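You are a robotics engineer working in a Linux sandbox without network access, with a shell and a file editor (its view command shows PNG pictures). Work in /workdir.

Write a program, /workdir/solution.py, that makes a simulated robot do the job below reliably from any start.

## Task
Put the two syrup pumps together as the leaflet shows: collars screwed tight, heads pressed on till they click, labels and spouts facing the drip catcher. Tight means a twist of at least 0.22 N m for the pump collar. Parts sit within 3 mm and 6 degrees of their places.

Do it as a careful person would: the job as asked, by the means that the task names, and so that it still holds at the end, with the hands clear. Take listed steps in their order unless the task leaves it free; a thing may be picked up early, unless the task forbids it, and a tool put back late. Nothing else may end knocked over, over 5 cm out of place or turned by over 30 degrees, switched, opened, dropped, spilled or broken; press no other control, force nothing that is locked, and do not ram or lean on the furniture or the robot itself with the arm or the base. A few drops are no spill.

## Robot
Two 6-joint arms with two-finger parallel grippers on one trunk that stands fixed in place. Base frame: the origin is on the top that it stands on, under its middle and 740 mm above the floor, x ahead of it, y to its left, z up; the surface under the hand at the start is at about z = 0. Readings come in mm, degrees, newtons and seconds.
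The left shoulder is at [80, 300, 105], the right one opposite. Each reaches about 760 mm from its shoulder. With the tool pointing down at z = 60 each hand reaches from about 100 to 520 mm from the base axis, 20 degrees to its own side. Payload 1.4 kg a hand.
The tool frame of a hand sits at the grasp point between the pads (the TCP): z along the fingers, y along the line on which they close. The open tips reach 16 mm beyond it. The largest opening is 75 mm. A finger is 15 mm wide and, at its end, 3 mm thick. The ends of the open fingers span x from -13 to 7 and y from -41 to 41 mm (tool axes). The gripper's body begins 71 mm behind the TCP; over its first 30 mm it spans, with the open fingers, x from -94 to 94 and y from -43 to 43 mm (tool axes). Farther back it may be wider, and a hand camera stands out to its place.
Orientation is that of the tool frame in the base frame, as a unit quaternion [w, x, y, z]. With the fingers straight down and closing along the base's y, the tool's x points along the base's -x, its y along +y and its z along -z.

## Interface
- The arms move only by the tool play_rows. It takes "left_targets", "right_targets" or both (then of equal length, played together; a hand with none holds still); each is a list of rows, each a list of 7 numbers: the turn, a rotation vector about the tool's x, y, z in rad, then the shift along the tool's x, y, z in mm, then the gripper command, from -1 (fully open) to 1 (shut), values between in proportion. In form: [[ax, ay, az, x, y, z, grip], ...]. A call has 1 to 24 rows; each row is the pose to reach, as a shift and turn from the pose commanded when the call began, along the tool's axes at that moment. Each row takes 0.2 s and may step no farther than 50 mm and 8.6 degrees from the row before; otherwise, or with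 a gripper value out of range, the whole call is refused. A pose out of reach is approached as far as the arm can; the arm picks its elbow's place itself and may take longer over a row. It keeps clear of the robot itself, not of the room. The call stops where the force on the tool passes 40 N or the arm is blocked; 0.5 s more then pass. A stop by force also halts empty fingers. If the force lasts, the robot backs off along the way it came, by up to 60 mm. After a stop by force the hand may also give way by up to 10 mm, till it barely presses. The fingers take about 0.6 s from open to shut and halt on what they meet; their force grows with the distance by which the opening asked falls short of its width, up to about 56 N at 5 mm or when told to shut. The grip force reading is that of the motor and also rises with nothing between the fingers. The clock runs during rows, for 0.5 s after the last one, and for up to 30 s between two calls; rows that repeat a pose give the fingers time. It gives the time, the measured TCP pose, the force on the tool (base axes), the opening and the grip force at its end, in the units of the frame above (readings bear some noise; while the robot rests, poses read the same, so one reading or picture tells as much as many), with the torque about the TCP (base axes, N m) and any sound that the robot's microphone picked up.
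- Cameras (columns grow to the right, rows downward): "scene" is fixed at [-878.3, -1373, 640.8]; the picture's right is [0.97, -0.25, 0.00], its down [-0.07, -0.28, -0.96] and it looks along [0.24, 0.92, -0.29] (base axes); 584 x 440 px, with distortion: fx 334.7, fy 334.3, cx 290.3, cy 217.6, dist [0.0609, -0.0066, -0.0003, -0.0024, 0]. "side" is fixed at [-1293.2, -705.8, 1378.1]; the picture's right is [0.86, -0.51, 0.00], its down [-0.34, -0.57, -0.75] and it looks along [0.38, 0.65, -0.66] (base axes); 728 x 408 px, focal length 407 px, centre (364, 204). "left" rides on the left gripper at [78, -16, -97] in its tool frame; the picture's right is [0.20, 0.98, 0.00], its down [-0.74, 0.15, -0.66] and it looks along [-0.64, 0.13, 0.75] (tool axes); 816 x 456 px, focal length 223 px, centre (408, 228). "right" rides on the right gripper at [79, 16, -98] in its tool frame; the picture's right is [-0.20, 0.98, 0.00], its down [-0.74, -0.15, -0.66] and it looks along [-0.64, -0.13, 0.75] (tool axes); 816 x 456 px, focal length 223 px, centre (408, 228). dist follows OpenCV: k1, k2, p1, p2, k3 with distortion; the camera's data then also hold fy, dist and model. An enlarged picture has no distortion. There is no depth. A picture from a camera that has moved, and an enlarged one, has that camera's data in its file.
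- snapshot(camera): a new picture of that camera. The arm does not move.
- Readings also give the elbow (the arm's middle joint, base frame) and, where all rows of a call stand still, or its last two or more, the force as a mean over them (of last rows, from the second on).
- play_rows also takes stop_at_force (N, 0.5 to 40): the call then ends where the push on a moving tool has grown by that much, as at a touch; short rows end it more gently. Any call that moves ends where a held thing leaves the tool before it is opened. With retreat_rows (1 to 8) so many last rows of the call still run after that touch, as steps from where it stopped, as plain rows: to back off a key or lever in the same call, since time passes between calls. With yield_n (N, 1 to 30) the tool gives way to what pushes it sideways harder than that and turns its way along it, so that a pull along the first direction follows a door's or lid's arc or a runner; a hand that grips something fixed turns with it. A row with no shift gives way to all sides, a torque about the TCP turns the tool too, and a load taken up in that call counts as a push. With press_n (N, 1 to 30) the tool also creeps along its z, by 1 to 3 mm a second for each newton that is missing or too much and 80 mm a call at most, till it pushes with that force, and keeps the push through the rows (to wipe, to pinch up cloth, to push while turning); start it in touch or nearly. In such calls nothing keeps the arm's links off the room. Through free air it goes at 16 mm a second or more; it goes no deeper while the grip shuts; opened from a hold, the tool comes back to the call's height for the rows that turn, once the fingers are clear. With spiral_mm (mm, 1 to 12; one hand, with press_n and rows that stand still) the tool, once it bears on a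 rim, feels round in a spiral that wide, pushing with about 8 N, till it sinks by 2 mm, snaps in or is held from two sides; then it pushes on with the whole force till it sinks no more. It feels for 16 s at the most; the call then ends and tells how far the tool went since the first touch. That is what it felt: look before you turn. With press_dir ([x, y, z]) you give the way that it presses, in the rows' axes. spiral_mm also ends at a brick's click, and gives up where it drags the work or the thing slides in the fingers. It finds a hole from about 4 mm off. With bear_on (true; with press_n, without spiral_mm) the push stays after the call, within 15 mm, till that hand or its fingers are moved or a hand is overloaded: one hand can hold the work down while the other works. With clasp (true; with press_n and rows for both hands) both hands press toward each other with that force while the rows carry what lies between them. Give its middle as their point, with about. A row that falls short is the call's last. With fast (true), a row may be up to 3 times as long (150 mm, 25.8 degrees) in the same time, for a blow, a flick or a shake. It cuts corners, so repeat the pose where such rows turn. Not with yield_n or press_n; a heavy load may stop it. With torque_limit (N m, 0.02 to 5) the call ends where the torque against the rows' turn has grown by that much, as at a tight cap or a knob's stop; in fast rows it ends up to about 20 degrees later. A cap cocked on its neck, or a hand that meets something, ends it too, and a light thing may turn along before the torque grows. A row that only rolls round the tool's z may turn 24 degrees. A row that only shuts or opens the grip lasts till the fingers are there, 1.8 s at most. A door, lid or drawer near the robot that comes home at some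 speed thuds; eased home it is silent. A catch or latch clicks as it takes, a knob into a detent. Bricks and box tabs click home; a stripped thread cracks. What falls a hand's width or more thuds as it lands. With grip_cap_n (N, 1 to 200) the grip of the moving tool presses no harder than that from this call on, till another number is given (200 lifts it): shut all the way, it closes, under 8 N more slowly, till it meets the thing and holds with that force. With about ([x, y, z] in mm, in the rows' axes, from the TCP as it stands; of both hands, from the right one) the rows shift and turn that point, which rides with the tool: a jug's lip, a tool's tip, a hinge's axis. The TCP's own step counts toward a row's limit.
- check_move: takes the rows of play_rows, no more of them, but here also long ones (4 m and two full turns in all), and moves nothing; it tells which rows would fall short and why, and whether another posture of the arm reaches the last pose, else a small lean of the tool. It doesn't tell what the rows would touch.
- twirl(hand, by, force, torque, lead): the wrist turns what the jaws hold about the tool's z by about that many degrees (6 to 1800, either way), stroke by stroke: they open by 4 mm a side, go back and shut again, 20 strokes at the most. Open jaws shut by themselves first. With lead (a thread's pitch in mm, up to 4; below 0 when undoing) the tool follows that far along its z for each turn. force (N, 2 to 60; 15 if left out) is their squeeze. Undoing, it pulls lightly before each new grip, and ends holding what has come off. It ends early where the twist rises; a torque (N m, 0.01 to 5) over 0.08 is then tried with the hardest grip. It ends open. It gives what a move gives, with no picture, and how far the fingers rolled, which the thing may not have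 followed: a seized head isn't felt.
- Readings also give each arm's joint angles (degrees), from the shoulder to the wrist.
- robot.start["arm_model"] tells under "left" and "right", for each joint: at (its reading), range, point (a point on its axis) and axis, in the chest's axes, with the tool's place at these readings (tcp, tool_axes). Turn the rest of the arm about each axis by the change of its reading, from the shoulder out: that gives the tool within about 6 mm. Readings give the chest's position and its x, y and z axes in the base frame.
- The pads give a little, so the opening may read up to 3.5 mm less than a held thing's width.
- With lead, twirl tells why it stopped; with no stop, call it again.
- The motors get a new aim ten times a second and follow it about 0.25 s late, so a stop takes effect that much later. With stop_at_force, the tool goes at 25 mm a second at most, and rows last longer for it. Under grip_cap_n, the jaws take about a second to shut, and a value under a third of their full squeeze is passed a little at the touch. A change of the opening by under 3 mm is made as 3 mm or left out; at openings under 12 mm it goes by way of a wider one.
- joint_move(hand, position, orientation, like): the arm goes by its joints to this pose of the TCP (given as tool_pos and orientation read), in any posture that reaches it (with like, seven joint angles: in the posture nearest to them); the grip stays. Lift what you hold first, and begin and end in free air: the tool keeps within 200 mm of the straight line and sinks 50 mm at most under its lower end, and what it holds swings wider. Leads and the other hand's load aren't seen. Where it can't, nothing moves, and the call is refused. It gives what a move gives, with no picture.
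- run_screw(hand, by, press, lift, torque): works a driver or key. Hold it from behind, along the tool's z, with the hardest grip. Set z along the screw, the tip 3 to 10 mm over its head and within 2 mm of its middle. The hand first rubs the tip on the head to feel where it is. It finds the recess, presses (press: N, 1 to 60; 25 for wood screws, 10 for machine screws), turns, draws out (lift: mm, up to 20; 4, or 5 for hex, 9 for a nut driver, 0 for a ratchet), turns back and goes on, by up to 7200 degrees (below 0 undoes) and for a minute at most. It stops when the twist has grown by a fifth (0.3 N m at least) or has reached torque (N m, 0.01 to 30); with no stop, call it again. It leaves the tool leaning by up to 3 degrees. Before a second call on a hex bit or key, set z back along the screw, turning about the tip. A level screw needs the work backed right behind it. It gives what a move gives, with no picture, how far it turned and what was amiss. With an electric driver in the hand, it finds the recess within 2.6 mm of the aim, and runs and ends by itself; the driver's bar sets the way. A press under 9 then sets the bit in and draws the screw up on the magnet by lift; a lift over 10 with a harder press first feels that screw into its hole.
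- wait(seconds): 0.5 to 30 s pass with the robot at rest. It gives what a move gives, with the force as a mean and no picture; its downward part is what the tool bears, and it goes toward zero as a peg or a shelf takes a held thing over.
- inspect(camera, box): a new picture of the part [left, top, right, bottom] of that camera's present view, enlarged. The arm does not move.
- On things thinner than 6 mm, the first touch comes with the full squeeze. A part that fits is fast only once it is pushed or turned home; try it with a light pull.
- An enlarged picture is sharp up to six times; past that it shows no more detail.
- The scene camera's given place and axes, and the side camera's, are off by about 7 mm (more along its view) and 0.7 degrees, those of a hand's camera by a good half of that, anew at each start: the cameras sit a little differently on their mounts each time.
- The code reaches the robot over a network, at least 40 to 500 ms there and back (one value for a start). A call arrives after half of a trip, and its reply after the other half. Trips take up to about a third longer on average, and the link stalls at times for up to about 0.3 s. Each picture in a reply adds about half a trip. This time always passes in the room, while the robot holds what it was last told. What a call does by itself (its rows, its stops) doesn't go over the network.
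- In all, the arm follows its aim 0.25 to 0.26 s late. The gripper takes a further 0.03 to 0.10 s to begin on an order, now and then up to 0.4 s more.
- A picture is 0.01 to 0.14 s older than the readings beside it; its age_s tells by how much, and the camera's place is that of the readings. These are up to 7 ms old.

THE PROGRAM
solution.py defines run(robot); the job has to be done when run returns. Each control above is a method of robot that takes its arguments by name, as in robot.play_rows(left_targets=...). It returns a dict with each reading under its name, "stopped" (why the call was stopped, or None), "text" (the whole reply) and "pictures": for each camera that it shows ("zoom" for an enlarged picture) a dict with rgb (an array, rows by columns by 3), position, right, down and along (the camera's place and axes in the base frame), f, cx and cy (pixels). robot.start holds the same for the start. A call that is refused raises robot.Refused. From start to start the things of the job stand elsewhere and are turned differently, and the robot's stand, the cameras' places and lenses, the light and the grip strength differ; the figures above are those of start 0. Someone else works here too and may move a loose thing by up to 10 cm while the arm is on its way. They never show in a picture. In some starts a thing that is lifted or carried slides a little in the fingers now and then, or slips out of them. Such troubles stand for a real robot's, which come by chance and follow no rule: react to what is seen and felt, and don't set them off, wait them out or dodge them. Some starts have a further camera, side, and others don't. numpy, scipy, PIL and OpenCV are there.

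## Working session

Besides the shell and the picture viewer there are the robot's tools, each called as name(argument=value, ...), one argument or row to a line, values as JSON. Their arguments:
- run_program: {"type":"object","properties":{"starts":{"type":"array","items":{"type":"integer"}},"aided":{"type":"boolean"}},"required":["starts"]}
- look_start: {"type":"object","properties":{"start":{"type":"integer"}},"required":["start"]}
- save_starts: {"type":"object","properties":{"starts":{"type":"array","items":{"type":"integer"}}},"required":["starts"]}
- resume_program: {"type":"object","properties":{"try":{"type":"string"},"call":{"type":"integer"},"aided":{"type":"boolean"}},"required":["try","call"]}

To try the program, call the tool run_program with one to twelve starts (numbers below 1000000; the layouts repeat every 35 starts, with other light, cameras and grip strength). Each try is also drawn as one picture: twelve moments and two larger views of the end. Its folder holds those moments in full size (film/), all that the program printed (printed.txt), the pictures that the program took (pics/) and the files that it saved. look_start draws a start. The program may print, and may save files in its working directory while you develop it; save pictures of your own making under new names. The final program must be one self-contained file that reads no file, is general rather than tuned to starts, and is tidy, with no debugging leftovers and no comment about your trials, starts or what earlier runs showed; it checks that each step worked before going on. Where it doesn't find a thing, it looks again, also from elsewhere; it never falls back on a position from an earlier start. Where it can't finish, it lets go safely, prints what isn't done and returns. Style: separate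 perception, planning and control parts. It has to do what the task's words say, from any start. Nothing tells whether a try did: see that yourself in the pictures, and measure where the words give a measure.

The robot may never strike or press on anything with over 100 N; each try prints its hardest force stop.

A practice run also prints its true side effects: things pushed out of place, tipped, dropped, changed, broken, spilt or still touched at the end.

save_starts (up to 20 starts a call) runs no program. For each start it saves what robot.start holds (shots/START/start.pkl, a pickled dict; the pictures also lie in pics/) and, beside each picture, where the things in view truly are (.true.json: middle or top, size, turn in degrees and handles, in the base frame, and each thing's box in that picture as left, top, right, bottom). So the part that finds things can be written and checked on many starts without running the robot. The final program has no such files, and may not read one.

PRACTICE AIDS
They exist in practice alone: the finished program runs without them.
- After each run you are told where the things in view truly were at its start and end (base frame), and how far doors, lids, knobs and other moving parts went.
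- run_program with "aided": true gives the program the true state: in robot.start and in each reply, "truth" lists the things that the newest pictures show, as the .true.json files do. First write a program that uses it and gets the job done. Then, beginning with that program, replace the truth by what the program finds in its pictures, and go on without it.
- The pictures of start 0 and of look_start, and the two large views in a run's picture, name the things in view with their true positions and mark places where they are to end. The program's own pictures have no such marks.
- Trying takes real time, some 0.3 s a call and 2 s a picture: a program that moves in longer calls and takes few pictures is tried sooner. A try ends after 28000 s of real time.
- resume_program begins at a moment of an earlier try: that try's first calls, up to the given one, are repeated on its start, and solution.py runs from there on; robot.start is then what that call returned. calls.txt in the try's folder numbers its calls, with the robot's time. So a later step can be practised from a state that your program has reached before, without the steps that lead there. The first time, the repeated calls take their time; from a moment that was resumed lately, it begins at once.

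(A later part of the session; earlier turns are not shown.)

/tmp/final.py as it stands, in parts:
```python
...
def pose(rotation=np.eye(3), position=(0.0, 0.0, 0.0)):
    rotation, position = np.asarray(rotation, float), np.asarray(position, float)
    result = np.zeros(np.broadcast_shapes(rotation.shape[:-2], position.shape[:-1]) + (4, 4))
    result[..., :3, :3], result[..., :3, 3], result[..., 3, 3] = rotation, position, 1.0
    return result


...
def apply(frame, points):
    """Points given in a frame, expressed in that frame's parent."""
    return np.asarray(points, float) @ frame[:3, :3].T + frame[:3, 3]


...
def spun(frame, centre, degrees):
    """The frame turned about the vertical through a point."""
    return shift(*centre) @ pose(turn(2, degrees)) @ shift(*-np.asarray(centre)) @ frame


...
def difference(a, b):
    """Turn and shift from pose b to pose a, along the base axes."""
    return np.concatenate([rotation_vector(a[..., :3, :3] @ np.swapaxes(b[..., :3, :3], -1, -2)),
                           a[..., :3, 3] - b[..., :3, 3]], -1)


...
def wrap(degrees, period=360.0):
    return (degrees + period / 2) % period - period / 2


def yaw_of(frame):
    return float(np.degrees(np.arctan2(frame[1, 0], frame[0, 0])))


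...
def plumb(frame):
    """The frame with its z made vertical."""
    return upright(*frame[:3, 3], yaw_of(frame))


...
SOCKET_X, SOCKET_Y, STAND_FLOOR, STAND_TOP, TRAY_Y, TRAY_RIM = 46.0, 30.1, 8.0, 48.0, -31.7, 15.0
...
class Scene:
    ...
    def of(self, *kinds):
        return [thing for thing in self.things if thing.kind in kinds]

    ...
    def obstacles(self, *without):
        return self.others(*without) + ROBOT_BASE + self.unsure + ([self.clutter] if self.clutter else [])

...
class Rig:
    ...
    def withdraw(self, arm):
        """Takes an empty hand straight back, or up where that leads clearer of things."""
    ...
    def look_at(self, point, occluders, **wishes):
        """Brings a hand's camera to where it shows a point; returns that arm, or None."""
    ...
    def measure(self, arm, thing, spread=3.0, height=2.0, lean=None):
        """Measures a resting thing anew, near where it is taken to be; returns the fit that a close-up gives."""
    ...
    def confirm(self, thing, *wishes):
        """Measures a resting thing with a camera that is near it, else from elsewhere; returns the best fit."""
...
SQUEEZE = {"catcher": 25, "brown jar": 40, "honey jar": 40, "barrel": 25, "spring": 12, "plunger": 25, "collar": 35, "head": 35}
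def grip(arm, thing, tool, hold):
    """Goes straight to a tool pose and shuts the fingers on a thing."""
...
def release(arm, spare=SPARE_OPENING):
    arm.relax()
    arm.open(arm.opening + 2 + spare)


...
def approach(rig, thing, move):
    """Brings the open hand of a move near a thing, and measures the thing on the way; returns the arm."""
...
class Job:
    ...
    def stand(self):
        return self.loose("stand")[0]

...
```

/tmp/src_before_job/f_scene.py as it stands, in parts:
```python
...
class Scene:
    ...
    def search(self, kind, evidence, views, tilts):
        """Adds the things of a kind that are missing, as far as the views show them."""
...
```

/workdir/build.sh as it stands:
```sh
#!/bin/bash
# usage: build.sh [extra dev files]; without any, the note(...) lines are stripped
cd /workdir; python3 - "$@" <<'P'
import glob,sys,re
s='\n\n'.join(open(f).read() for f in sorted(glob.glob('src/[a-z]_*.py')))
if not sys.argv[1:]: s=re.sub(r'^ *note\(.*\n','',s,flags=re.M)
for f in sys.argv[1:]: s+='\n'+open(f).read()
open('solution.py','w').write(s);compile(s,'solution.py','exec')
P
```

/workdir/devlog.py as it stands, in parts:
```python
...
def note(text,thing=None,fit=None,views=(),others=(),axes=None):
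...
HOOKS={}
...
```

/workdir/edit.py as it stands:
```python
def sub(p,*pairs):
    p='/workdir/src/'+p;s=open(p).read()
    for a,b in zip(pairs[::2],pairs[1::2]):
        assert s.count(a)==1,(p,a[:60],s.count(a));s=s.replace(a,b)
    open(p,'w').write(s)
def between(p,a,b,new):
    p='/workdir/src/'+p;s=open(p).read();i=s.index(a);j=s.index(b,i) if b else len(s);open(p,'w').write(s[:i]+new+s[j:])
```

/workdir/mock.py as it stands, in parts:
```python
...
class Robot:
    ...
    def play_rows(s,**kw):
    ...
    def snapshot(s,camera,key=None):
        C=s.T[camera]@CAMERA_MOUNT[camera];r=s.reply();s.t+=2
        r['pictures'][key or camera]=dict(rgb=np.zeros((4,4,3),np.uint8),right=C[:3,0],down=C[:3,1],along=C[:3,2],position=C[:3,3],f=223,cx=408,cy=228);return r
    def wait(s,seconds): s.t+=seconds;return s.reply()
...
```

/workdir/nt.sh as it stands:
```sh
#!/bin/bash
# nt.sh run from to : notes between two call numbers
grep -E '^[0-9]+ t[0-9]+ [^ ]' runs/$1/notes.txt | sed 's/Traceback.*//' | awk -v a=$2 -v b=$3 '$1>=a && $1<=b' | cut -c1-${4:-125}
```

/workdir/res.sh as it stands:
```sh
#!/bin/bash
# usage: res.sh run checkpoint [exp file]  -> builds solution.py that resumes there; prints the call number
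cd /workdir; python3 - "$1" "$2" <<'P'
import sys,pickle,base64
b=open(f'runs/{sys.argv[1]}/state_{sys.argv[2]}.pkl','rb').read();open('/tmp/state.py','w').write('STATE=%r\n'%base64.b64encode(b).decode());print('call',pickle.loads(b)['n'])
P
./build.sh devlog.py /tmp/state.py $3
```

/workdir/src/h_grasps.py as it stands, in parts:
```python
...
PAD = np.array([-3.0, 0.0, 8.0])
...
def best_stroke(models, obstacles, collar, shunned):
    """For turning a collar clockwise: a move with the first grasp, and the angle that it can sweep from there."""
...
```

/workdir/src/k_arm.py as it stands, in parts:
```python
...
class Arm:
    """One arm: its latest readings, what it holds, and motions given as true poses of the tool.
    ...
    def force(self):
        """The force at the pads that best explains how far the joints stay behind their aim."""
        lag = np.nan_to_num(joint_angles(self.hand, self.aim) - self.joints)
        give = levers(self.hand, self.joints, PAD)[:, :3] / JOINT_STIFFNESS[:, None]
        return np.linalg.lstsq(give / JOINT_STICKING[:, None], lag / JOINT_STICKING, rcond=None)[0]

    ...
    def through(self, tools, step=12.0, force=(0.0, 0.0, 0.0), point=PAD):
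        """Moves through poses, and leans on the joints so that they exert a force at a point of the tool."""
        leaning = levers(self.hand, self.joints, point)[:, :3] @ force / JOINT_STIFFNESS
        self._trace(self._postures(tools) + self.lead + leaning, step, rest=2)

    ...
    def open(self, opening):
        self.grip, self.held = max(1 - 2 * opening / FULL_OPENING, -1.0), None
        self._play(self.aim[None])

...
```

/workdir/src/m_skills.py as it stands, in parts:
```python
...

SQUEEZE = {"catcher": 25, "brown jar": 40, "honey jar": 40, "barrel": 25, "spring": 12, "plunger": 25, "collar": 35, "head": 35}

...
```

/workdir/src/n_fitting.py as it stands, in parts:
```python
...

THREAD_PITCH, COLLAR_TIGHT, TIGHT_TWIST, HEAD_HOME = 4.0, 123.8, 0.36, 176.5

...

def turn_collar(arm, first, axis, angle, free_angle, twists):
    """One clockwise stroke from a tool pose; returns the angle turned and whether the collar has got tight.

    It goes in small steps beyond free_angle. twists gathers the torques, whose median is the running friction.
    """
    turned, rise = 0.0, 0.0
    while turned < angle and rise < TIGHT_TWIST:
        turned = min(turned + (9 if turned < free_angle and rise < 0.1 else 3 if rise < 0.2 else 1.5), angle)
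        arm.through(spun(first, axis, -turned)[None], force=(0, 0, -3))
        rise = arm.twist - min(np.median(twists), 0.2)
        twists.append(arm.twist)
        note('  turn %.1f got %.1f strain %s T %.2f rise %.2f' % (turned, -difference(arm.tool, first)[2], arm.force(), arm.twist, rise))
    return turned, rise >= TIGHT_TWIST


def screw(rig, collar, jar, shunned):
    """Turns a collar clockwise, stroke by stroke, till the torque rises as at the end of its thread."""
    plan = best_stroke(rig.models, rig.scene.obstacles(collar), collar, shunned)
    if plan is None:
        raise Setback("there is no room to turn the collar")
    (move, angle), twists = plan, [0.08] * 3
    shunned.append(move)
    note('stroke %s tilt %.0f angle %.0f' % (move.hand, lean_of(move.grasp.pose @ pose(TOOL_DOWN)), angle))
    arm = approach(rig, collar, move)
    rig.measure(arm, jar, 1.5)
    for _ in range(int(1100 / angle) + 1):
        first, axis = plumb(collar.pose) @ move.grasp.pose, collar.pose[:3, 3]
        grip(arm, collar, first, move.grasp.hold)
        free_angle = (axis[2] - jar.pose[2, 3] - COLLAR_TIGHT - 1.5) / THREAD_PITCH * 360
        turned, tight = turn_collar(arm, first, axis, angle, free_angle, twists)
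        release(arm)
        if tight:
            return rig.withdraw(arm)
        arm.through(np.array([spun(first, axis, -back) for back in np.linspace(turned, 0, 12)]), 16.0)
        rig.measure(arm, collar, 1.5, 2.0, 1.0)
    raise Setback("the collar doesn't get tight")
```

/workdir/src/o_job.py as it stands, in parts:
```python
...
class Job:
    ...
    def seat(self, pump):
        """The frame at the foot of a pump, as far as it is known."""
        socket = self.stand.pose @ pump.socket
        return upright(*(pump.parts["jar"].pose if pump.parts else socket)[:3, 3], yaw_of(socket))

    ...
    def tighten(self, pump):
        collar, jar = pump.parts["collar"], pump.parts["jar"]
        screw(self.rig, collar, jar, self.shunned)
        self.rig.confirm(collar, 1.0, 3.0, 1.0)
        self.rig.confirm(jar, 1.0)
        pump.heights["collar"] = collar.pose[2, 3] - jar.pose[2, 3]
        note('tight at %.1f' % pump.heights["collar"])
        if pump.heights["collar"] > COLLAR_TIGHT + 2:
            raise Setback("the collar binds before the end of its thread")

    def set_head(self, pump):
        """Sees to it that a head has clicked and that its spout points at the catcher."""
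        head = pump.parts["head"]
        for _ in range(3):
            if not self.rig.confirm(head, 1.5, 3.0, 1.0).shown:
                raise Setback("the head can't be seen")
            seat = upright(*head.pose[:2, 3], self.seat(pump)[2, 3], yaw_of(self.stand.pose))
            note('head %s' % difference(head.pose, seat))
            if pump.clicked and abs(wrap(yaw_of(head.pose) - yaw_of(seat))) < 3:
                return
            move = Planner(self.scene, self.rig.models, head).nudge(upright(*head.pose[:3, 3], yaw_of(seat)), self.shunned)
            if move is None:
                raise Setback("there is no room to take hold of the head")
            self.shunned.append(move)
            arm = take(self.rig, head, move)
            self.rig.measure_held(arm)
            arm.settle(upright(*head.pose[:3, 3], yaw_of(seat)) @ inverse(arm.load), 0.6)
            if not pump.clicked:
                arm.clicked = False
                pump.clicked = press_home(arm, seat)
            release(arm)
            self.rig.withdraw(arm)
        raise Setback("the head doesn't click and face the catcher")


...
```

```bash
cd /workdir && export OMP_NUM_THREADS=1 && cat > exp16.py <<'P'
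# tighten one collar further, slowly, and log the torque
def _more(job):
    rig=job.rig
    for pump in job.pumps[:1]:
        collar,jar=pump.parts['collar'],pump.parts['jar']
        move,angle=best_stroke(rig.models,rig.scene.obstacles(collar),collar,[])
        arm=approach(rig,collar,move)
        first,axis=plumb(collar.pose)@move.grasp.pose,collar.pose[:3,3]
        grip(arm,collar,first,move.grasp.hold)
        T=[]
        for a in np.arange(1,21,1.0):
            arm.through(spun(first,axis,-a)[None],force=(0,0,-3));T.append((-difference(arm.tool,first)[2],arm.twist))
            if 'crack' in str(_R[0].last.get('heard')): print('crack at',a);break
        print('more',' '.join('%.1f:%.2f'%t for t in T))
        release(arm);rig.withdraw(arm)
HOOKS['first']=_more;LAST=13
P
./res.sh 027_start108 13 exp16.py; grep " turn \|stroke" runs/027_start107/notes.txt | awk '/stroke/ || $NF>0.1' | cut -c1-100
```

```text
call 1017
666 t982 stroke left tilt 60 angle 126
831 t1218   turn 48.0 got 46.3 strain [ 0.6 -1.3 -4. ] T 0.30 rise 0.24
832 t1219   turn 49.5 got 47.2 strain [ 0.6 -1.6 -4. ] T 0.33 rise 0.27
833 t1220   turn 51.0 got 48.5 strain [ 0.3 -1.5 -3.9] T 0.53 rise 0.47
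901 t1304 stroke right tilt 50 angle 120
1041 t1506   turn 69.0 got 67.9 strain [ 0.9 -0.1 -3.4] T 0.19 rise 0.12
1066 t1540   turn 3.0 got 2.6 strain [ 0.3 -0.5 -2.7] T 0.19 rise 0.12
1067 t1542   turn 6.0 got 5.5 strain [ 0.1 -0.6 -3.1] T 0.21 rise 0.14
1068 t1543   turn 9.0 got 7.8 strain [-0.1 -0.8 -3.3] T 0.39 rise 0.32
1069 t1544   turn 10.5 got 8.9 strain [-0.3 -1.1 -2.6] T 0.37 rise 0.30
1070 t1546   turn 12.0 got 10.6 strain [-0.4 -1.  -2.4] T 0.40 rise 0.33
1071 t1547   turn 13.5 got 11.9 strain [-0.3 -0.9 -3.2] T 0.48 rise 0.40
```

resume_program(
  try="027_start108",
  call=1017,
)

```text
start 108: the program ran to its end; ended at 1670 s after 37 calls; force stops 0; side effects: none; picture: runs/029_start108/film.png
truly, at the start (base frame, mm): syrup stand middle [376.0, -27.0, 24.0], turned -92.0 degrees; drip catcher middle [177.0, 72.0, 9.0], turned 178.0 degrees; brown sugar jar middle [164.0, 210.0, 67.0], turned -69.0 degrees; pump barrel middle [376.0, 260.0, 11.0], turned -21.0 degrees; honey jar middle [543.0, -102.0, 67.0], turned -50.0 degrees; pump barrel middle [125.0, -129.0, 11.0], turned 166.0 degrees; pump plunger middle [307.0, -231.0, 46.0], turned -85.0 degrees; pump collar middle [424.0, 123.0, 16.0], turned -90.0 degrees; pump head middle [182.0, 334.0, 14.0], turned 121.0 degrees; pump collar middle [453.0, -173.0, 16.0], turned 172.0 degrees; pump head middle [183.0, -246.0, 14.0], turned -93.0 degrees; parts drainer middle [310.0, -259.0, 24.0], turned -85.0 degrees; parts drainer middle [295.0, 230.0, 24.0], turned -90.0 degrees; leaflet middle [604.0, 180.0, 133.0], turned -90.0 degrees; rice box cover middle [413.0, -550.0, 18.0], turned -90.0 degrees; long divider middle [281.0, -550.0, 24.0], turned -90.0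 degrees
truly, at the end (base frame, mm): syrup stand middle [376.0, -27.0, 24.0], turned -92.0 degrees; drip catcher middle [344.0, -26.0, 17.0], turned -92.0 degrees; brown sugar jar middle [408.0, 18.0, 75.0], turned -93.0 degrees; pump plunger middle [408.0, 18.0, 159.0], turned -179.0 degrees; honey jar middle [405.0, -74.0, 75.0], turned -93.0 degrees; pump collar middle [408.0, 18.0, 146.0], turned 105.0 degrees; pump head middle [182.0, 334.0, 14.0], turned 121.0 degrees; pump collar middle [405.0, -74.0, 146.0], turned -65.0 degrees; pump head middle [183.0, -246.0, 14.0], turned -93.0 degrees; parts drainer middle [295.0, 230.0, 24.0], turned -90.0 degrees; leaflet middle [604.0, 180.0, 133.0], turned -90.0 degrees; parts drainer middle [310.0, -259.0, 24.0], turned -84.0 degrees; short divider middle [209.0, -550.0, 24.0], turned -90.0 degrees; short divider middle [245.0, -550.0, 24.0], turned -90.0 degrees; long divider middle [281.0, -550.0, 24.0], turned -90.0 degrees
more 0.8:0.09 1.4:0.31 2.3:0.41 3.0:0.46 4.0:0.52 5.0:0.43 6.1:0.45 7.3:0.41 8.3:0.43 9.1:0.46 10.1:0.38 10.8:0.42 12.0:0.39 13.0:0.39 14.2:0.42 15.2:0.35 16.2:0.29 17.2:0.27 18.4:0.28 19.2:0.39
Both pumps are assembled.
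```

```bash
cd /workdir && export OMP_NUM_THREADS=1 && sed -i 's/for pump in job.pumps\[:1\]:/SQUEEZE["collar"]=60\n    for pump in job.pumps:/; s/print(.more.,/print("grip",_R[0].last[arm.hand+"_finger_force"],arm.opening,"more",/' exp16.py && ./res.sh 027_start108 13 exp16.py
```

```text
call 1017
```

resume_program(
  try="027_start108",
  call=1017,
)

```text
start 108: the program ran to its end; ended at 1727 s after 72 calls; force stops 0; side effects: none; picture: runs/030_start108/film.png
truly, at the start (base frame, mm): syrup stand middle [376.0, -27.0, 24.0], turned -92.0 degrees; drip catcher middle [177.0, 72.0, 9.0], turned 178.0 degrees; brown sugar jar middle [164.0, 210.0, 67.0], turned -69.0 degrees; pump barrel middle [376.0, 260.0, 11.0], turned -21.0 degrees; honey jar middle [543.0, -102.0, 67.0], turned -50.0 degrees; pump barrel middle [125.0, -129.0, 11.0], turned 166.0 degrees; pump plunger middle [307.0, -231.0, 46.0], turned -85.0 degrees; pump collar middle [424.0, 123.0, 16.0], turned -90.0 degrees; pump head middle [182.0, 334.0, 14.0], turned 121.0 degrees; pump collar middle [453.0, -173.0, 16.0], turned 172.0 degrees; pump head middle [183.0, -246.0, 14.0], turned -93.0 degrees; parts drainer middle [310.0, -259.0, 24.0], turned -85.0 degrees; parts drainer middle [295.0, 230.0, 24.0], turned -90.0 degrees; leaflet middle [604.0, 180.0, 133.0], turned -90.0 degrees; rice box cover middle [413.0, -550.0, 18.0], turned -90.0 degrees; long divider middle [281.0, -550.0, 24.0], turned -90.0 degrees
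truly, at the end (base frame, mm): syrup stand middle [372.0, -12.0, 24.0], turned -109.0 degrees; drip catcher middle [341.0, -2.0, 17.0], turned -109.0 degrees; brown sugar jar middle [415.0, 22.0, 75.0], turned -110.0 degrees; pump plunger middle [415.0, 21.0, 159.0], turned 163.0 degrees; honey jar middle [385.0, -65.0, 75.0], turned -111.0 degrees; pump plunger middle [385.0, -66.0, 159.0], turned -71.0 degrees; pump collar middle [415.0, 22.0, 146.0], turned 84.0 degrees; pump head middle [182.0, 334.0, 14.0], turned 121.0 degrees; pump collar middle [385.0, -65.0, 146.0], turned -87.0 degrees; pump head middle [183.0, -246.0, 14.0], turned -93.0 degrees; parts drainer middle [310.0, -259.0, 24.0], turned -84.0 degrees; leaflet middle [604.0, 180.0, 133.0], turned -90.0 degrees; parts drainer middle [295.0, 230.0, 24.0], turned -90.0 degrees
grip 60.1 41.1 more 0.7:0.34 1.5:0.41 2.1:0.46 3.3:0.60 3.9:0.60 4.9:0.73 5.7:0.70 6.4:0.67 7.5:0.68 8.5:0.73 9.5:0.71 10.2:0.77 10.9:0.72 12.2:0.70 12.9:0.67 14.2:0.69 14.9:0.76 15.9:0.73 16.6:0.70 17.4:0.73
grip 59.8 40.0 more 0.7:0.01 1.0:0.39 1.9:0.42 2.8:0.55 4.0:0.64 4.4:0.65 5.3:0.73 6.5:0.71 7.2:0.72 8.0:0.65 8.8:0.70 9.8:0.68 10.7:0.69 11.6:0.68 12.2:0.66 13.4:0.75 14.1:0.77 14.7:0.72 16.0:0.74 16.5:0.68
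Both pumps are assembled.
```

```bash
cd /workdir && export OMP_NUM_THREADS=1 && cat > exp16.py <<'P'
def _more(job):
    rig=job.rig;SQUEEZE["collar"]=60
    for pump,F in zip(job.pumps,(3,10)):
        collar,jar=pump.parts['collar'],pump.parts['jar']
        move,angle=best_stroke(rig.models,rig.scene.obstacles(collar),collar,[])
        arm=approach(rig,collar,move)
        first,axis=plumb(collar.pose)@move.grasp.pose,collar.pose[:3,3]
        grip(arm,collar,first,move.grasp.hold)
        T=[]
        for a in np.arange(1,12,1.0):
            arm.through(spun(first,axis,-a)[None],force=(0,0,-F));T.append((-difference(arm.tool,first)[2],arm.twist))
            if 'crack' in str(_R[0].last.get('heard')): print('crack at',a);break
        print(F,"grip",_R[0].last[arm.hand+"_finger_force"],arm.force(),' '.join('%.1f:%.2f'%t for t in T))
        release(arm);rig.withdraw(arm)
        y=yaw_of(job.stand.pose);n=_R[0].n;f=rig.confirm(job.stand);print('stand',y,yaw_of(job.stand.pose),f.support,f.seen,_R[0].n-n)
HOOKS['first']=_more;LAST=13
P
./res.sh 027_start107 13 exp16.py; grep -n "def loose_freedom" -A16 src/d_fitting.py; grep -n "class Fit" -A22 src/d_fitting.py; grep -n "def move" -A14 src/f_scene.py
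```

```text
call 1076
10:class Fit:
11-    """A measured pose, the share of its edges that the pictures show, and how many were in sight."""
12-    pose: np.ndarray
13-    support: float
14-    seen: int
15-
16-    @property
17-    def shown(self):
18-        return self.seen > 20 and self.support > FAIR_SUPPORT
19-
20-    @property
21-    def refuted(self):
22-        return self.seen > 60 and self.support < 0.75 * FAIR_SUPPORT
23-
24-
25-def freedom(turns, shifts, axes=np.eye(3)):
26-    """Columns of likely turns (degrees) and shifts (mm) about and along the given axes."""
27-    columns = np.kron(np.eye(2), axes) * np.concatenate([turns, shifts])
28-    return columns[:, norm(columns.T) > 0]
29-
30-
31-def displaced(frame, pivot, motion):
32-    return shift(*pivot) @ small_motion(motion) @ shift(*-pivot) @ frame
131:    def move(self, thing, frame):
132-        """Gives a thing a new pose; what has been fitted to the stand goes along with it."""
133-        for part in self.things if thing.kind == "stand" else ():
134-            if part.fitted:
135-                part.pose = frame @ inverse(thing.pose) @ part.pose
136-        thing.pose = frame
137-
138-    def forget(self, thing):
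139-        if thing in self.things:
140-            self.things.remove(thing)
141-            self.lost.append(thing)
142-
143-    def disbelieve(self, thing):
144-        self.phantoms.append(replace(thing))
145-        self.forget(thing)
```

resume_program(
  try="027_start107",
  call=1076,
)

```text
start 107: the program ran to its end; ended at 1649 s after 61 calls; force stops 0; side effects: none; picture: runs/031_start107/film.png
truly, at the start (base frame, mm): syrup stand middle [380.0, -29.0, 24.0], turned -87.0 degrees; drip catcher middle [112.0, -49.0, 9.0], turned -87.0 degrees; brown sugar jar middle [407.0, 130.0, 67.0], turned 164.0 degrees; pump barrel middle [278.0, 212.0, 14.0], turned -61.0 degrees; pump spring middle [216.0, 98.0, 15.0], turned -7.0 degrees; pump plunger middle [320.0, 198.0, 46.0], turned -92.0 degrees; honey jar middle [503.0, -178.0, 67.0], turned -176.0 degrees; pump barrel middle [208.0, -223.0, 14.0], turned -95.0 degrees; pump spring middle [339.0, -199.0, 15.0], turned 175.0 degrees; pump plunger middle [262.0, -271.0, 46.0], turned -84.0 degrees; pump collar middle [434.0, 325.0, 16.0], turned -74.0 degrees; pump head middle [271.0, 31.0, 14.0], turned 167.0 degrees; pump collar middle [626.0, -171.0, 16.0], turned 7.0 degrees; pump head middle [423.0, -320.0, 14.0], turned 70.0 degrees; parts drainer middle [321.0, 226.0, 24.0], turned -92.0 degrees; parts drainer middle [264.0, -299.0, 24.0], turned -84.0 degrees
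truly, at the end (base frame, mm): syrup stand middle [379.0, -28.0, 24.0], turned -90.0 degrees; drip catcher middle [348.0, -28.0, 17.0], turned -90.0 degrees; brown sugar jar middle [409.0, 18.0, 75.0], turned -91.0 degrees; pump barrel middle [408.0, 18.0, 90.0], turned 97.0 degrees; pump plunger middle [408.0, 18.0, 159.0], turned -77.0 degrees; honey jar middle [409.0, -74.0, 75.0], turned -91.0 degrees; pump barrel middle [408.0, -74.0, 90.0], turned 64.0 degrees; pump plunger middle [408.0, -74.0, 159.0], turned -80.0 degrees; pump collar middle [409.0, -74.0, 146.0], turned -2.0 degrees; pump head middle [271.0, 31.0, 14.0], turned 167.0 degrees; pump collar middle [409.0, 18.0, 146.0], turned 179.0 degrees; pump head middle [423.0, -320.0, 14.0], turned 70.0 degrees; parts drainer middle [264.0, -299.0, 24.0], turned -84.0 degrees; parts drainer middle [320.0, 226.0, 24.0], turned -92.0 degrees; leaflet middle [598.0, 156.0, 133.0], turned -88.0 degrees; long divider middle [281.0, -550.0, 24.0], turned -90.0 degrees
3 grip 58.0 [ 0.2 -0.2 -4.2] 1.3:0.13 2.0:0.23 3.0:0.25 3.7:0.32 4.7:0.39 5.5:0.46 6.8:0.50 7.6:0.59 8.3:0.69 9.1:0.61 9.8:0.69
stand -87.10492410247252 -84.42089771160772 0.5210244536523438 77 1
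10 grip 58.3 [-0.7 -1.5 -9.4] 0.3:0.31 1.0:0.48 1.9:0.56 2.5:0.55 3.5:0.74 4.3:0.73 5.1:0.99 6.1:0.85 7.0:0.89 7.6:0.86 8.6:0.88
stand -84.42089771160772 -89.66847165770244 0.6810507893074901 99 2
Both pumps are assembled.
```

```bash
cd /workdir && grep -n "def loose_freedom" -A10 src/*.py | cut -d- -f3-; grep -n "def best_stroke" -A26 src/h_grasps.py | cut -d- -f2-
```

```text
src/f_scene.py:36:def loose_freedom(thing, spread, height, lean):
    """Likely motions of a thing that rests near its pose: spread and height in mm, lean in degrees."""
    lying, is_round = 20 < lean_of(thing.pose) < 160, LOOKS[thing.kind].period == 0
    spin = 0.0 if is_round and not lying else min(np.degrees(1.3 * spread / thing.shape.radius), 10)
    return freedom([lean, 0.0 if is_round and lying else lean, spin], [spread, spread, height], heading_axes(thing.pose))


def held_freedom(tool, looseness):
    """Likely motions of a thing between the pads: mainly those that leave it flat against them."""
    return freedom([looseness ** 0.6, 2.5 * looseness, looseness ** 0.6],
                   [1.2 * looseness, 0.6 * looseness ** 0.3, 1.2 * looseness], tool[:3, :3])
353:def best_stroke(models, obstacles, collar, shunned):
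    """For turning a collar clockwise: a move with the first grasp, and the angle that it can sweep from there."""
    hold, azimuths, options = HOLDS["collar"][0], np.arange(0, 360, 6), []
    for hand, tilt in itertools.product(HANDS, range(-20, 80, 10)):
        grasps = grasp_pose(max(hold.height, hold.lowest + tip_depth(tilt)), azimuths, tilt)
        tools = collar.pose @ grasps
        space = Space(models[hand], obstacles, hold.width + SPARE_OPENING)
        costs = station_costs(space, np.stack([tools, tools @ shift(z=-APPROACH)], 1)) + dislike(hand, grasps, shunned)
        joints = space.postures(tools)
        for first in np.flatnonzero(np.isfinite(costs)):
            for count in range(3, 24):
                swept = (first - np.arange(count + 1)) % len(azimuths)
                if not np.abs(np.diff(joints[swept], axis=0)).max() < 20:
                    break
                options.append((costs[swept].max() + 40 / count, hand, grasps[first], 6.0 * count))
    cost, hand, grasp, angle = min(options, key=lambda option: option[0], default=(np.inf, None, None, None))
    return (Move(hand, Grasp(grasp, hold), Place(collar.pose)), angle) if np.isfinite(cost) else None


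def best_shove(scene, models, thing, start, length):
    """For pushing a thing along the y of a frame with the shut fingertips: the hand and its first tool pose."""
    tools = np.array([start @ grasp_pose(tip_depth(tilt), azimuth, tilt)
                      for azimuth in ALL_ROUND for tilt in range(-30, 70, 10)])
    before = np.stack([tools, tools @ shift(z=-APPROACH), moved(tools, (0, 0, LIFT))], 1)
    pushing = np.stack([tools, moved(tools, start[:3, 1] * length)], 1)
    costs = np.array([station_costs(Space(models[hand], scene.obstacles(), 0.0), before)
                      + station_costs(Space(models[hand], scene.obstacles(thing), 0.0), pushing) for hand in HANDS])
```

```bash
cd /workdir && export OMP_NUM_THREADS=1 && ./nt.sh 027_start107 812 842 110; python3 - <<'P'
import pickle,numpy as np
np.set_printoptions(precision=2,suppress=True,linewidth=200)
from scipy.spatial.transform import Rotation as R
L=pickle.load(open('runs/027_start107/log.pkl','rb'))
r0=None
for n,name,kw,d in L:
    if 826<=n<=837 and 'left_tool_pos' in d:
        w,x,y,z=d['left_orientation'];r=R.from_quat([x,y,z,w]);r0=r0 or r
        print(n,name,np.array(d['left_tool_pos']),np.degrees((r*r0.inv()).as_rotvec()),'F',np.array(d['left_wrist_force']),'T',np.array(d['left_wrist_torque']),d['left_opening'])
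P
```

```text
812 t1192 #157 measure collar s0.73 n135 d[-0.1 -0.  -0.   0.3 -0.1 -1.3] at [391.4  18.5 131.6]
815 t1197 gripped 41.3 of 42.0 miss 1.0
837 t1225 #158 measure collar s0.83 n152 d[0.1 0.4 0.  0.7 1.3 0.3] at [392.   19.8 131.9]
838 t1225 #159 measure brown jar s0.57 n86 d[-0.  -0.2 -0.9  1.   0.8  0.7] at [392.6  19.6   8.9]
838 t1225 #160 measure brown jar s0.54 n103 d[ 0.1 -0.2 -2.3  0.5  1.1  0.9] at [392.   20.    9.1]
838 t1225 tight at 123.0
838 t1225 CHECKPOINT 11
838 t1225 STEP 12 fit the collar of the honey jar
838 t1225 move collar left tilt 40 final True
841 t1230 #161 measure collar s0.84 n181 d[ 0.   0.1 -0.  -2.1 -1.3 -0.3] at [417.1 326.4   0.3]
841 t1230 #162 overturned collar s0.55 n206 d[-179.3    0.    -1.    -2.6   -2.    -1.4] at [416.4 325.4  30.1
826 play_rows [388.6   8.1 170.2] [0. 0. 0.] F [-0.6 -0.7  3.5] T [ 0.03 -0.01  0.08] 41.3
827 play_rows [388.7   8.4 170.6] [ 0.29 -0.27 -2.9 ] F [ 0.  -1.8  3.2] T [-0.03 -0.02  0.05] 41.3
828 play_rows [388.7   9.1 171.1] [ 0.48 -0.44 -5.88] F [-0.5 -1.   4. ] T [0.01 0.02 0.03] 41.3
829 play_rows [388.7   9.9 171.5] [ 0.62 -0.64 -9.03] F [-0.7 -1.7  3.1] T [ 0.01 -0.03  0.11] 41.3
830 play_rows [389.3  11.2 171.6] [  0.68  -0.92 -11.83] F [-0.4 -0.6  4.7] T [-0.01 -0.04  0.13] 41.3
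831 play_rows [389.4  11.9 171.8] [  0.78  -1.03 -14.47] F [-0.6 -1.6  2.9] T [-0.1  -0.13  0.3 ] 41.3
832 play_rows [389.7  12.2 171.9] [  0.75  -0.93 -15.33] F [-1.  -1.4  3.1] T [-0.02 -0.12  0.33] 41.3
833 play_rows [390.1  12.9 171.8] [  0.75  -1.02 -16.69] F [-1.8 -2.1  4.3] T [ 0.14 -0.03  0.53] 41.3
834 play_rows [390.4  12.8 172.9] [  0.77  -1.27 -16.52] F [-1.3  1.1 -0.3] T [0.14 0.03 0.1 ] 41.3
835 play_rows [390.   12.2 173.2] [  0.73  -1.33 -16.69] F [ 0.3 -0.4  1.4] T [ 0.02  0.03 -0.02] 59.2
836 play_rows [348.1  30.6 199.1] [  0.73  -1.33 -16.69] F [ 0.5 -0.8  0.7] T [ 0.01  0.02 -0.05] 59.2
```

```bash
cd /workdir && export OMP_NUM_THREADS=1 && f=$(ls shots/*/pics/*right.true.json | head -1); head -c 700 $f; echo; cat > mkreplay.py <<'P'
import pickle,sys
run,a,b=sys.argv[1],int(sys.argv[2]),int(sys.argv[3]);looks=eval(sys.argv[4])
L=pickle.load(open(f'runs/{run}/log.pkl','rb'))
calls=[(n,name,kw) for n,name,kw,d in L if a<n<=b and name=='play_rows']
open('solution.py','w').write('''CALLS=%r
LOOKS=%r
def run(robot):
    for n,name,kw in CALLS:
        r=robot.play_rows(**kw);h='left' if 'left_targets' in kw else 'right'
        if n in LOOKS:
            T=robot.snapshot(camera=h).get('truth',[])
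            print(n,r[h+'_wrist_torque'][2],[(t['name'][-6:],round(t['middle'][1]),t.get('turn',t.get('turned'))) for t in T if any(w in t['name'] for w in('collar','jar','syrup stand'))])
'''%(calls,list(looks)))
P
```

```text
{"time_s": 0.0, "things": [{"name": "syrup stand", "centre": [319.0, 16.0, 24.0], "size": [176.0, 132.0, 48.0], "yaw": -95.0, "tilt": 0, "foot_top_z": [0.0, 48.0], "box": [665, 0, 816, 78]}, {"name": "drip catcher", "centre": [195.0, 30.0, 9.0], "size": [160.0, 54.0, 17.0], "yaw": -90.0, "tilt": 0, "foot_top_z": [0.0, 17.0]}, {"name": "brown sugar jar", "centre": [358.0, 180.0, 67.0], "size": [56.0, 56.0, 134.0], "yaw": 85.0, "tilt": 0, "foot_top_z": [0.0, 134.0]}, {"name": "pump barrel", "centre": [145.0, 167.0, 11.0], "size": [32.0, 32.0, 133.0], "yaw": -90.0, "tilt": 85, "foot_top_z": [-14.0, 36.0]}, {"name": "pump spring", "centre": [339.0, 267.0, 15.0], "size": [14.0, 14.0, 30.0], "yaw"
```

```bash
cd /workdir && sed -i "s/round(t\['middle'\]\[1\]),t.get('turn',t.get('turned'))/round(t['centre'][1]),t['yaw']/" mkreplay.py && python3 mkreplay.py 027_start107 826 836 "[828,830,831,832,833,834,835,836]"
```

```text
(no output)
```

resume_program(
  try="027_start107",
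  call=826,
  aided=true,
)

```text
start 107: the program ran to its end; ended at 1227 s after 18 calls; force stops 0; side effects: none; picture: runs/032_start107/film.png
truly, at the start (base frame, mm): syrup stand middle [380.0, -29.0, 24.0], turned -87.0 degrees; drip catcher middle [112.0, -49.0, 9.0], turned -87.0 degrees; brown sugar jar middle [407.0, 130.0, 67.0], turned 164.0 degrees; pump barrel middle [278.0, 212.0, 14.0], turned -61.0 degrees; pump spring middle [216.0, 98.0, 15.0], turned -7.0 degrees; pump plunger middle [320.0, 198.0, 46.0], turned -92.0 degrees; honey jar middle [503.0, -178.0, 67.0], turned -176.0 degrees; pump barrel middle [208.0, -223.0, 14.0], turned -95.0 degrees; pump spring middle [339.0, -199.0, 15.0], turned 175.0 degrees; pump plunger middle [262.0, -271.0, 46.0], turned -84.0 degrees; pump collar middle [434.0, 325.0, 16.0], turned -74.0 degrees; pump head middle [271.0, 31.0, 14.0], turned 167.0 degrees; pump collar middle [626.0, -171.0, 16.0], turned 7.0 degrees; pump head middle [423.0, -320.0, 14.0], turned 70.0 degrees; parts drainer middle [321.0, 226.0, 24.0], turned -92.0 degrees; parts drainer middle [264.0, -299.0, 24.0], turned -84.0 degrees
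truly, at the end (base frame, mm): syrup stand middle [380.0, -29.0, 24.0], turned -87.0 degrees; drip catcher middle [349.0, -30.0, 17.0], turned -87.0 degrees; brown sugar jar middle [408.0, 18.0, 75.0], turned -89.0 degrees; pump barrel middle [407.0, 18.0, 90.0], turned 100.0 degrees; pump plunger middle [407.0, 18.0, 159.0], turned -74.0 degrees; honey jar middle [412.0, -74.0, 75.0], turned -88.0 degrees; pump barrel middle [411.0, -73.0, 91.0], turned 56.0 degrees; pump plunger middle [410.0, -73.0, 160.0], turned -132.0 degrees; pump collar middle [434.0, 325.0, 16.0], turned -74.0 degrees; pump head middle [271.0, 31.0, 14.0], turned 167.0 degrees; pump collar middle [408.0, 18.0, 146.0], turned -172.0 degrees; pump head middle [423.0, -320.0, 14.0], turned 70.0 degrees; parts drainer middle [320.0, 226.0, 24.0], turned -92.0 degrees; leaflet middle [598.0, 156.0, 133.0], turned -88.0 degrees; parts drainer middle [264.0, -299.0, 24.0], turned -84.0 degrees; short divider middle [245.0, -550.0, 24.0], turned -90.0 degrees
828 0.08 [(' stand', -29, -87.0), ('ar jar', 18, -89.0), ('ey jar', -74, -88.0), ('collar', 325, -74.0), ('collar', 17, -161.0)]
830 0.15 [(' stand', -29, -87.0), ('ar jar', 18, -89.0), ('ey jar', -74, -88.0), ('collar', 325, -74.0), ('collar', 18, -167.0)]
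831 0.26 [(' stand', -29, -87.0), ('ar jar', 18, -89.0), ('ey jar', -74, -88.0), ('collar', 325, -74.0), ('collar', 18, -169.0)]
832 0.35 [(' stand', -29, -87.0), ('ar jar', 18, -89.0), ('ey jar', -74, -88.0), ('collar', 325, -74.0), ('collar', 18, -171.0)]
833 0.48 [(' stand', -29, -87.0), ('ar jar', 18, -89.0), ('ey jar', -74, -88.0), ('collar', 325, -74.0), ('collar', 18, -172.0)]
834 0.07 [(' stand', -29, -87.0), ('ar jar', 18, -89.0), ('ey jar', -74, -88.0), ('collar', 325, -74.0), ('collar', 18, -172.0)]
835 -0.02 [(' stand', -29, -87.0), ('ar jar', 18, -89.0), ('ey jar', -74, -88.0), ('collar', 325, -74.0), ('collar', 18, -172.0)]
836 -0.03 [(' stand', -29, -87.0), ('ar jar', 18, -89.0), ('ey jar', -74, -88.0), ('collar', 325, -74.0), ('collar', 18, -172.0)]
```

```bash
cd /workdir && export OMP_NUM_THREADS=1 && cat > exp17.py <<'P'
def _probe(rig,pump,F,force,stop,shun=()):
    SQUEEZE["collar"]=force
    collar,jar=pump.parts['collar'],pump.parts['jar']
    move,angle=best_stroke(rig.models,rig.scene.obstacles(collar),collar,list(shun))
    arm=approach(rig,collar,move)
    first,axis=plumb(collar.pose)@move.grasp.pose,collar.pose[:3,3]
    grip(arm,collar,first,move.grasp.hold);t0=arm.tool
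    T=[]
    for a in np.arange(0.8,14,0.8):
        arm.through(spun(first,axis,-a)[None],force=(0,0,-F));T.append((-difference(arm.tool,t0)[2],arm.twist))
        if arm.twist>stop: break
    print(arm.hand,F,force,arm.force(),' '.join('%.1f:%.2f'%t for t in T))
    release(arm)
    print('  ',[(t['name'][-6:],round(t['centre'][1]),t['yaw']) for t in _R[0].snapshot(camera=arm.hand).get('truth',[]) if any(w in t['name'] for w in('collar','jar','syrup stand'))])
    rig.withdraw(arm)
def _more(job):
    _probe(job.rig,job.pumps[0],3,60,0.42)
    for k in range(10): _R[0].wait(seconds=30)
    _probe(job.rig,job.pumps[0],3,60,0.42)
    _probe(job.rig,job.pumps[0],10,60,0.75)
HOOKS['first']=_more;LAST=11
P
./res.sh 027_start107 11 exp17.py
```

```text
call 838
```

resume_program(
  try="027_start107",
  call=838,
  aided=true,
)

```text
start 107: the program ran to its end; ended at 1612 s after 71 calls; force stops 0; side effects: none; picture: runs/033_start107/film.png
truly, at the start (base frame, mm): syrup stand middle [380.0, -29.0, 24.0], turned -87.0 degrees; drip catcher middle [112.0, -49.0, 9.0], turned -87.0 degrees; brown sugar jar middle [407.0, 130.0, 67.0], turned 164.0 degrees; pump barrel middle [278.0, 212.0, 14.0], turned -61.0 degrees; pump spring middle [216.0, 98.0, 15.0], turned -7.0 degrees; pump plunger middle [320.0, 198.0, 46.0], turned -92.0 degrees; honey jar middle [503.0, -178.0, 67.0], turned -176.0 degrees; pump barrel middle [208.0, -223.0, 14.0], turned -95.0 degrees; pump spring middle [339.0, -199.0, 15.0], turned 175.0 degrees; pump plunger middle [262.0, -271.0, 46.0], turned -84.0 degrees; pump collar middle [434.0, 325.0, 16.0], turned -74.0 degrees; pump head middle [271.0, 31.0, 14.0], turned 167.0 degrees; pump collar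 middle [626.0, -171.0, 16.0], turned 7.0 degrees; pump head middle [423.0, -320.0, 14.0], turned 70.0 degrees; parts drainer middle [321.0, 226.0, 24.0], turned -92.0 degrees; parts drainer middle [264.0, -299.0, 24.0], turned -84.0 degrees
truly, at the end (base frame, mm): syrup stand middle [379.0, -28.0, 24.0], turned -89.0 degrees; drip catcher middle [348.0, -28.0, 17.0], turned -89.0 degrees; brown sugar jar middle [408.0, 18.0, 75.0], turned -90.0 degrees; pump plunger middle [407.0, 19.0, 159.0], turned -76.0 degrees; honey jar middle [409.0, -73.0, 75.0], turned -89.0 degrees; pump barrel middle [408.0, -73.0, 91.0], turned 55.0 degrees; pump plunger middle [408.0, -73.0, 160.0], turned -134.0 degrees; pump collar middle [434.0, 325.0, 16.0], turned -74.0 degrees; pump head middle [271.0, 31.0, 14.0], turned 167.0 degrees; pump collar middle [408.0, 18.0, 146.0], turned 179.0 degrees; pump head middle [423.0, -320.0, 14.0], turned 70.0 degrees; parts drainer middle [320.0, 226.0, 24.0], turned -92.0 degrees; leaflet middle [598.0, 156.0, 133.0], turned -88.0 degrees; parts drainer middle [264.0, -299.0, 24.0], turned -84.0 degrees; short divider middle [245.0, -550.0, 24.0], turned -90.0 degrees; short divider middle [209.0, -550.0, 24.0], turned -90.0 degrees
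left 3 60 [ 0.1  0.2 -3.6] 0.6:0.09 0.9:0.42 1.6:0.48
   [(' stand', -29, -87.0), ('ar jar', 18, -89.0), ('ey jar', -74, -88.0), ('collar', 325, -74.0), ('collar', 18, -172.0)]
left 3 60 [ 0.9  0.3 -4. ] 0.4:0.08 1.2:0.42 1.7:0.54
   [(' stand', -29, -87.0), ('ar jar', 18, -89.0), ('ey jar', -74, -88.0), ('collar', 325, -74.0), ('collar', 18, -174.0)]
left 10 60 [  0.2   0.2 -11. ] 0.7:0.07 1.5:0.34 2.3:0.37 3.2:0.45 3.7:0.44 4.9:0.52 5.2:0.60 5.9:0.60 6.9:0.67 7.4:0.66 8.1:0.74 8.7:0.70 9.4:0.81
   [(' stand', -28, -89.0), ('ar jar', 18, -90.0), ('ey jar', -73, -89.0), ('collar', 325, -74.0), ('collar', 18, 179.0)]
Both pumps are assembled.
```

```bash
cd /workdir && export OMP_NUM_THREADS=1 && python3 - <<'P'
import pickle,numpy as np,glob,re
yaw=lambda p:np.degrees(np.arctan2(p[1,0],p[0,0]));w=lambda a:(a+180)%360-180
for d in sorted(glob.glob('runs/027_*')):
    st=pickle.load(open(d+'/state_13.pkl','rb'));T=st['things']
    S=[p for k,p,f in T if k=='stand'][0];J=[T[p[0]['jar']][1] for p in st['pumps']];C=[T[p[0]['collar']][1] for p in st['pumps']]
    line=lambda a,b:np.degrees(np.arctan2(*(b-a)[1::-1,3]))
    runs=[[]]
    for l in open(d+'/notes.txt'):
        m=re.search(r' turn .* rise (\S+)',l)
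        if m: runs[-1].append(float(m[1]))
        if 'tight at' in l: runs.append([])
    print(d[-3:],'jars %.1f %.1f line %.1f collars %.1f'%(w(yaw(J[0])-yaw(S)),w(yaw(J[1])-yaw(S)),w(line(*J)-yaw(S)),w(line(*C)-yaw(S))),[(len(r),max(r[:-9]),r[-5:]) for r in runs if r])
P
```

```text
105 jars -0.7 -1.7 line -1.2 collars -0.7 [(107, 0.06, [-0.03, -0.01, 0.03, 0.19, 0.44]), (116, 0.07, [0.04, 0.05, 0.05, 0.3, 0.42])]
106 jars -0.7 -1.2 line -0.1 collars 0.2 [(97, 0.06, [0.0, 0.08, 0.21, 0.26, 0.38]), (101, 0.05, [0.23, 0.19, 0.26, 0.31, 0.39])]
107 jars -0.3 -1.7 line -0.2 collars -0.4 [(114, 0.07, [0.05, 0.07, 0.24, 0.27, 0.47]), (122, 0.12, [0.14, 0.32, 0.3, 0.33, 0.4])]
108 jars -0.8 0.8 line 0.5 collars 0.5 [(104, 0.06, [0.04, 0.04, 0.12, 0.27, 0.36]), (117, 0.05, [0.0, 0.06, 0.26, 0.29, 0.41])]
109 jars -0.6 -1.1 line -0.2 collars 0.0 [(111, 0.05, [0.03, 0.05, 0.2, 0.3, 0.38]), (103, 0.05, [-0.02, -0.01, 0.11, 0.3, 0.39])]
110 jars 0.0 -0.5 line 1.9 collars 1.6 [(121, 0.07, [-0.01, 0.1, 0.15, 0.32, 0.43]), (98, 0.09, [0.02, 0.04, 0.26, 0.35, 0.4])]
111 jars -0.8 -1.5 line 0.2 collars -0.0 [(106, 0.06, [0.21, 0.24, 0.22, 0.29, 0.41]), (104, 0.07, [0.01, 0.01, 0.16, 0.32, 0.44])]
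112 jars -0.8 -0.7 line 0.6 collars 1.1 [(122, 0.09, [0.03, 0.12, 0.28, 0.33, 0.45]), (104, 0.06, [0.04, 0.16, 0.25, 0.32, 0.36])]
113 jars -0.8 -1.1 line -0.8 collars -0.1 [(93, 0.06, [-0.02, 0.05, 0.16, 0.27, 0.39]), (94, 0.06, [0.0, 0.0, 0.02, 0.18, 0.36])]
114 jars -0.6 0.4 line -0.1 collars -0.4 [(107, 0.06, [0.03, 0.08, 0.24, 0.33, 0.39]), (99, 0.06, [0.03, 0.07, 0.21, 0.32, 0.43])]
115 jars -0.8 -1.2 line 0.1 collars 0.1 [(102, 0.05, [-0.03, -0.03, 0.02, 0.13, 0.36]), (112, 0.07, [0.05, 0.06, 0.26, 0.32, 0.43])]
116 jars -0.3 -0.0 line 0.9 collars 1.0 [(111, 0.06, [0.02, -0.05, 0.06, 0.17, 0.54]), (102, 0.04, [0.02, 0.09, 0.21, 0.27, 0.43])]
```

```bash
cd /workdir && export OMP_NUM_THREADS=1 && python3 - <<'P'
from edit import *
sub('m_skills.py','"collar": 35','"collar": 45')
sub('n_fitting.py',"THREAD_PITCH, COLLAR_TIGHT, TIGHT_TWIST, HEAD_HOME = 4.0, 123.8, 0.36, 176.5",
 "THREAD_PITCH, COLLAR_TIGHT, HEAD_HOME = 4.0, 123.8, 176.5\nTIGHT_TWIST, TWIST_DOUBT = 0.22, 0.1")
between('n_fitting.py','def turn_collar(','def screw(','''def is_tight(rises):
    """Whether the torque has risen well beyond the twist asked for, or stays beyond it because something slips."""
    return np.mean(rises[-2:]) > TIGHT_TWIST + 2 * TWIST_DOUBT or min(rises[-6:]) > TIGHT_TWIST + TWIST_DOUBT / 2


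def turn_collar(arm, first, axis, angle, free_angle, twists):
    """One clockwise stroke from a tool pose; returns the angle turned and whether the collar has got tight.

    Beyond free_angle it goes in small steps and presses harder, which keeps the stand from turning along.
    twists gathers the torques, whose median is the running friction.
    """
    turned, rises = 0.0, [0.0]
    while turned < angle and not is_tight(rises):
        step, push = (9, 3) if turned < free_angle and rises[-1] < 0.1 else (3 if rises[-1] < 0.2 else 1.5, 8)
        turned = min(turned + step, angle)
        arm.through(spun(first, axis, -turned)[None], force=(0, 0, -push))
        rises.append(arm.twist - min(np.median(twists[-40:]), 0.2))
        twists.append(arm.twist)
        note('  turn %.1f got %.1f strain %s T %.2f rise %.2f' % (turned, -difference(arm.tool, first)[2], arm.force(), arm.twist, rises[-1]))
    return turned, is_tight(rises)


''')
sub('o_job.py','''        self.rig.confirm(jar, 1.0)
        pump.heights["collar"] = collar.pose[2, 3] - jar.pose[2, 3]
        note('tight at %.1f' % pump.heights["collar"])
''','''        self.rig.confirm(jar, 1.5)
        pump.heights["collar"] = collar.pose[2, 3] - jar.pose[2, 3]
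        note('tight at %.1f jar %.1f' % (pump.heights["collar"], wrap(yaw_of(jar.pose) - yaw_of(self.stand.pose))))
        if abs(wrap(yaw_of(jar.pose) - yaw_of(self.stand.pose))) > 3.5:
            self.follow_stand(pump)
''','''    def set_head(self, pump):
''','''    def follow_stand(self, pump):
        """Measures the stand anew from the front, after it has turned along with a pump's jar."""
        stand, measured = self.stand, [(part, part.pose) for part in pump.parts.values()]
        turned = wrap(yaw_of(pump.parts["jar"].pose) - yaw_of(stand.pose))
        self.scene.move(stand, spun(stand.pose, self.seat(pump)[:3, 3], turned))
        arm = self.rig.look_at(apply(stand.pose, (0, TRAY_Y, 40)), self.scene.of("leaflet"),
                               facing=-stand.pose[:3, 1], distance=200.0)
        if arm:
            self.rig.measure(arm, stand)
        for part, frame in measured:
            part.pose = frame

    def set_head(self, pump):
''')
P
grep -n "def viewpoints" -A24 src/h_grasps.py | cut -d- -f2-; grep -n "def spun" -A4 src/*.py | cut -d- -f3-; grep -n "^LABEL" src/*.py; grep -n "def screw" -B4 src/n_fitting.py
cat > exp18.py <<'P'
# make the stand turn along by going on beyond tight
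_it=is_tight
def is_tight(r): return len(r)>9 and _it(r[:-8])
SQUEEZE['collar']=60
_th=Arm.through
def _weak(self,tools,step=12.0,force=(0.,0.,0.),point=PAD):
    return _th(self,tools,step,(0,0,-1) if tuple(force)==(0,0,-8) and not self.held else force,point)
Arm.through=_weak
P
./res.sh 027_start107 11 exp18.py
```

```text
385:def viewpoints(space, start, point, occluders, facing=None, distance=200.0, elevations=(20, 70)):
    """Postures from which the camera shows a point, the most convenient first.

    facing is a level direction from the point toward the camera, if that matters.
    """
    count, hand = 1500, space.model.hand
    azimuth = RANDOM.uniform(0, 360, count) if facing is None else (
        np.degrees(np.arctan2(facing[1], facing[0])) + RANDOM.uniform(-60, 60, count))
    sight = (turn(2, azimuth) @ turn(1, -90 - RANDOM.uniform(*elevations, count)) @ turn(2, RANDOM.uniform(0, 360, count)))
    off_middle = turn(1, RANDOM.uniform(-25, 25, count)) @ turn(0, -RANDOM.uniform(14, 26, count))
    cameras = pose(sight @ off_middle, point - sight[..., 2] * distance * RANDOM.uniform(0.85, 1.3, (count, 1)))
    joints = space.postures(cameras @ inverse(space.model.mount()))
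    keep = np.flatnonzero(np.isfinite(joints).all(1))
    keep = keep[~hidden_from(cameras[keep, :3, 3], point, occluders)]
    keep = keep[space.clearance(joints[keep]) > 20]
    costs = posture_cost(hand, joints[keep]) + np.abs(joints[keep] - start).max(1) / 80
    if facing is not None:
        costs += 4 * (1 + unit(sight[keep, :2, 2]) @ facing[:2])
    return [(costs[k], joints[keep[k]]) for k in np.argsort(costs)[:6]]
src/a_geometry.py:83:def spun(frame, centre, degrees):
    """The frame turned about the vertical through a point."""
    return shift(*centre) @ pose(turn(2, degrees)) @ shift(*-np.asarray(centre)) @ frame


src/b_shapes.py:217:LABEL = patch((-20, -28, 58), (40, 0, 0), (0, 0, 34))
115-        note('  turn %.1f got %.1f strain %s T %.2f rise %.2f' % (turned, -difference(arm.tool, first)[2], arm.force(), arm.twist, rises[-1]))
116-    return turned, is_tight(rises)
117-
118-
119:def screw(rig, collar, jar, shunned):
call 838
```

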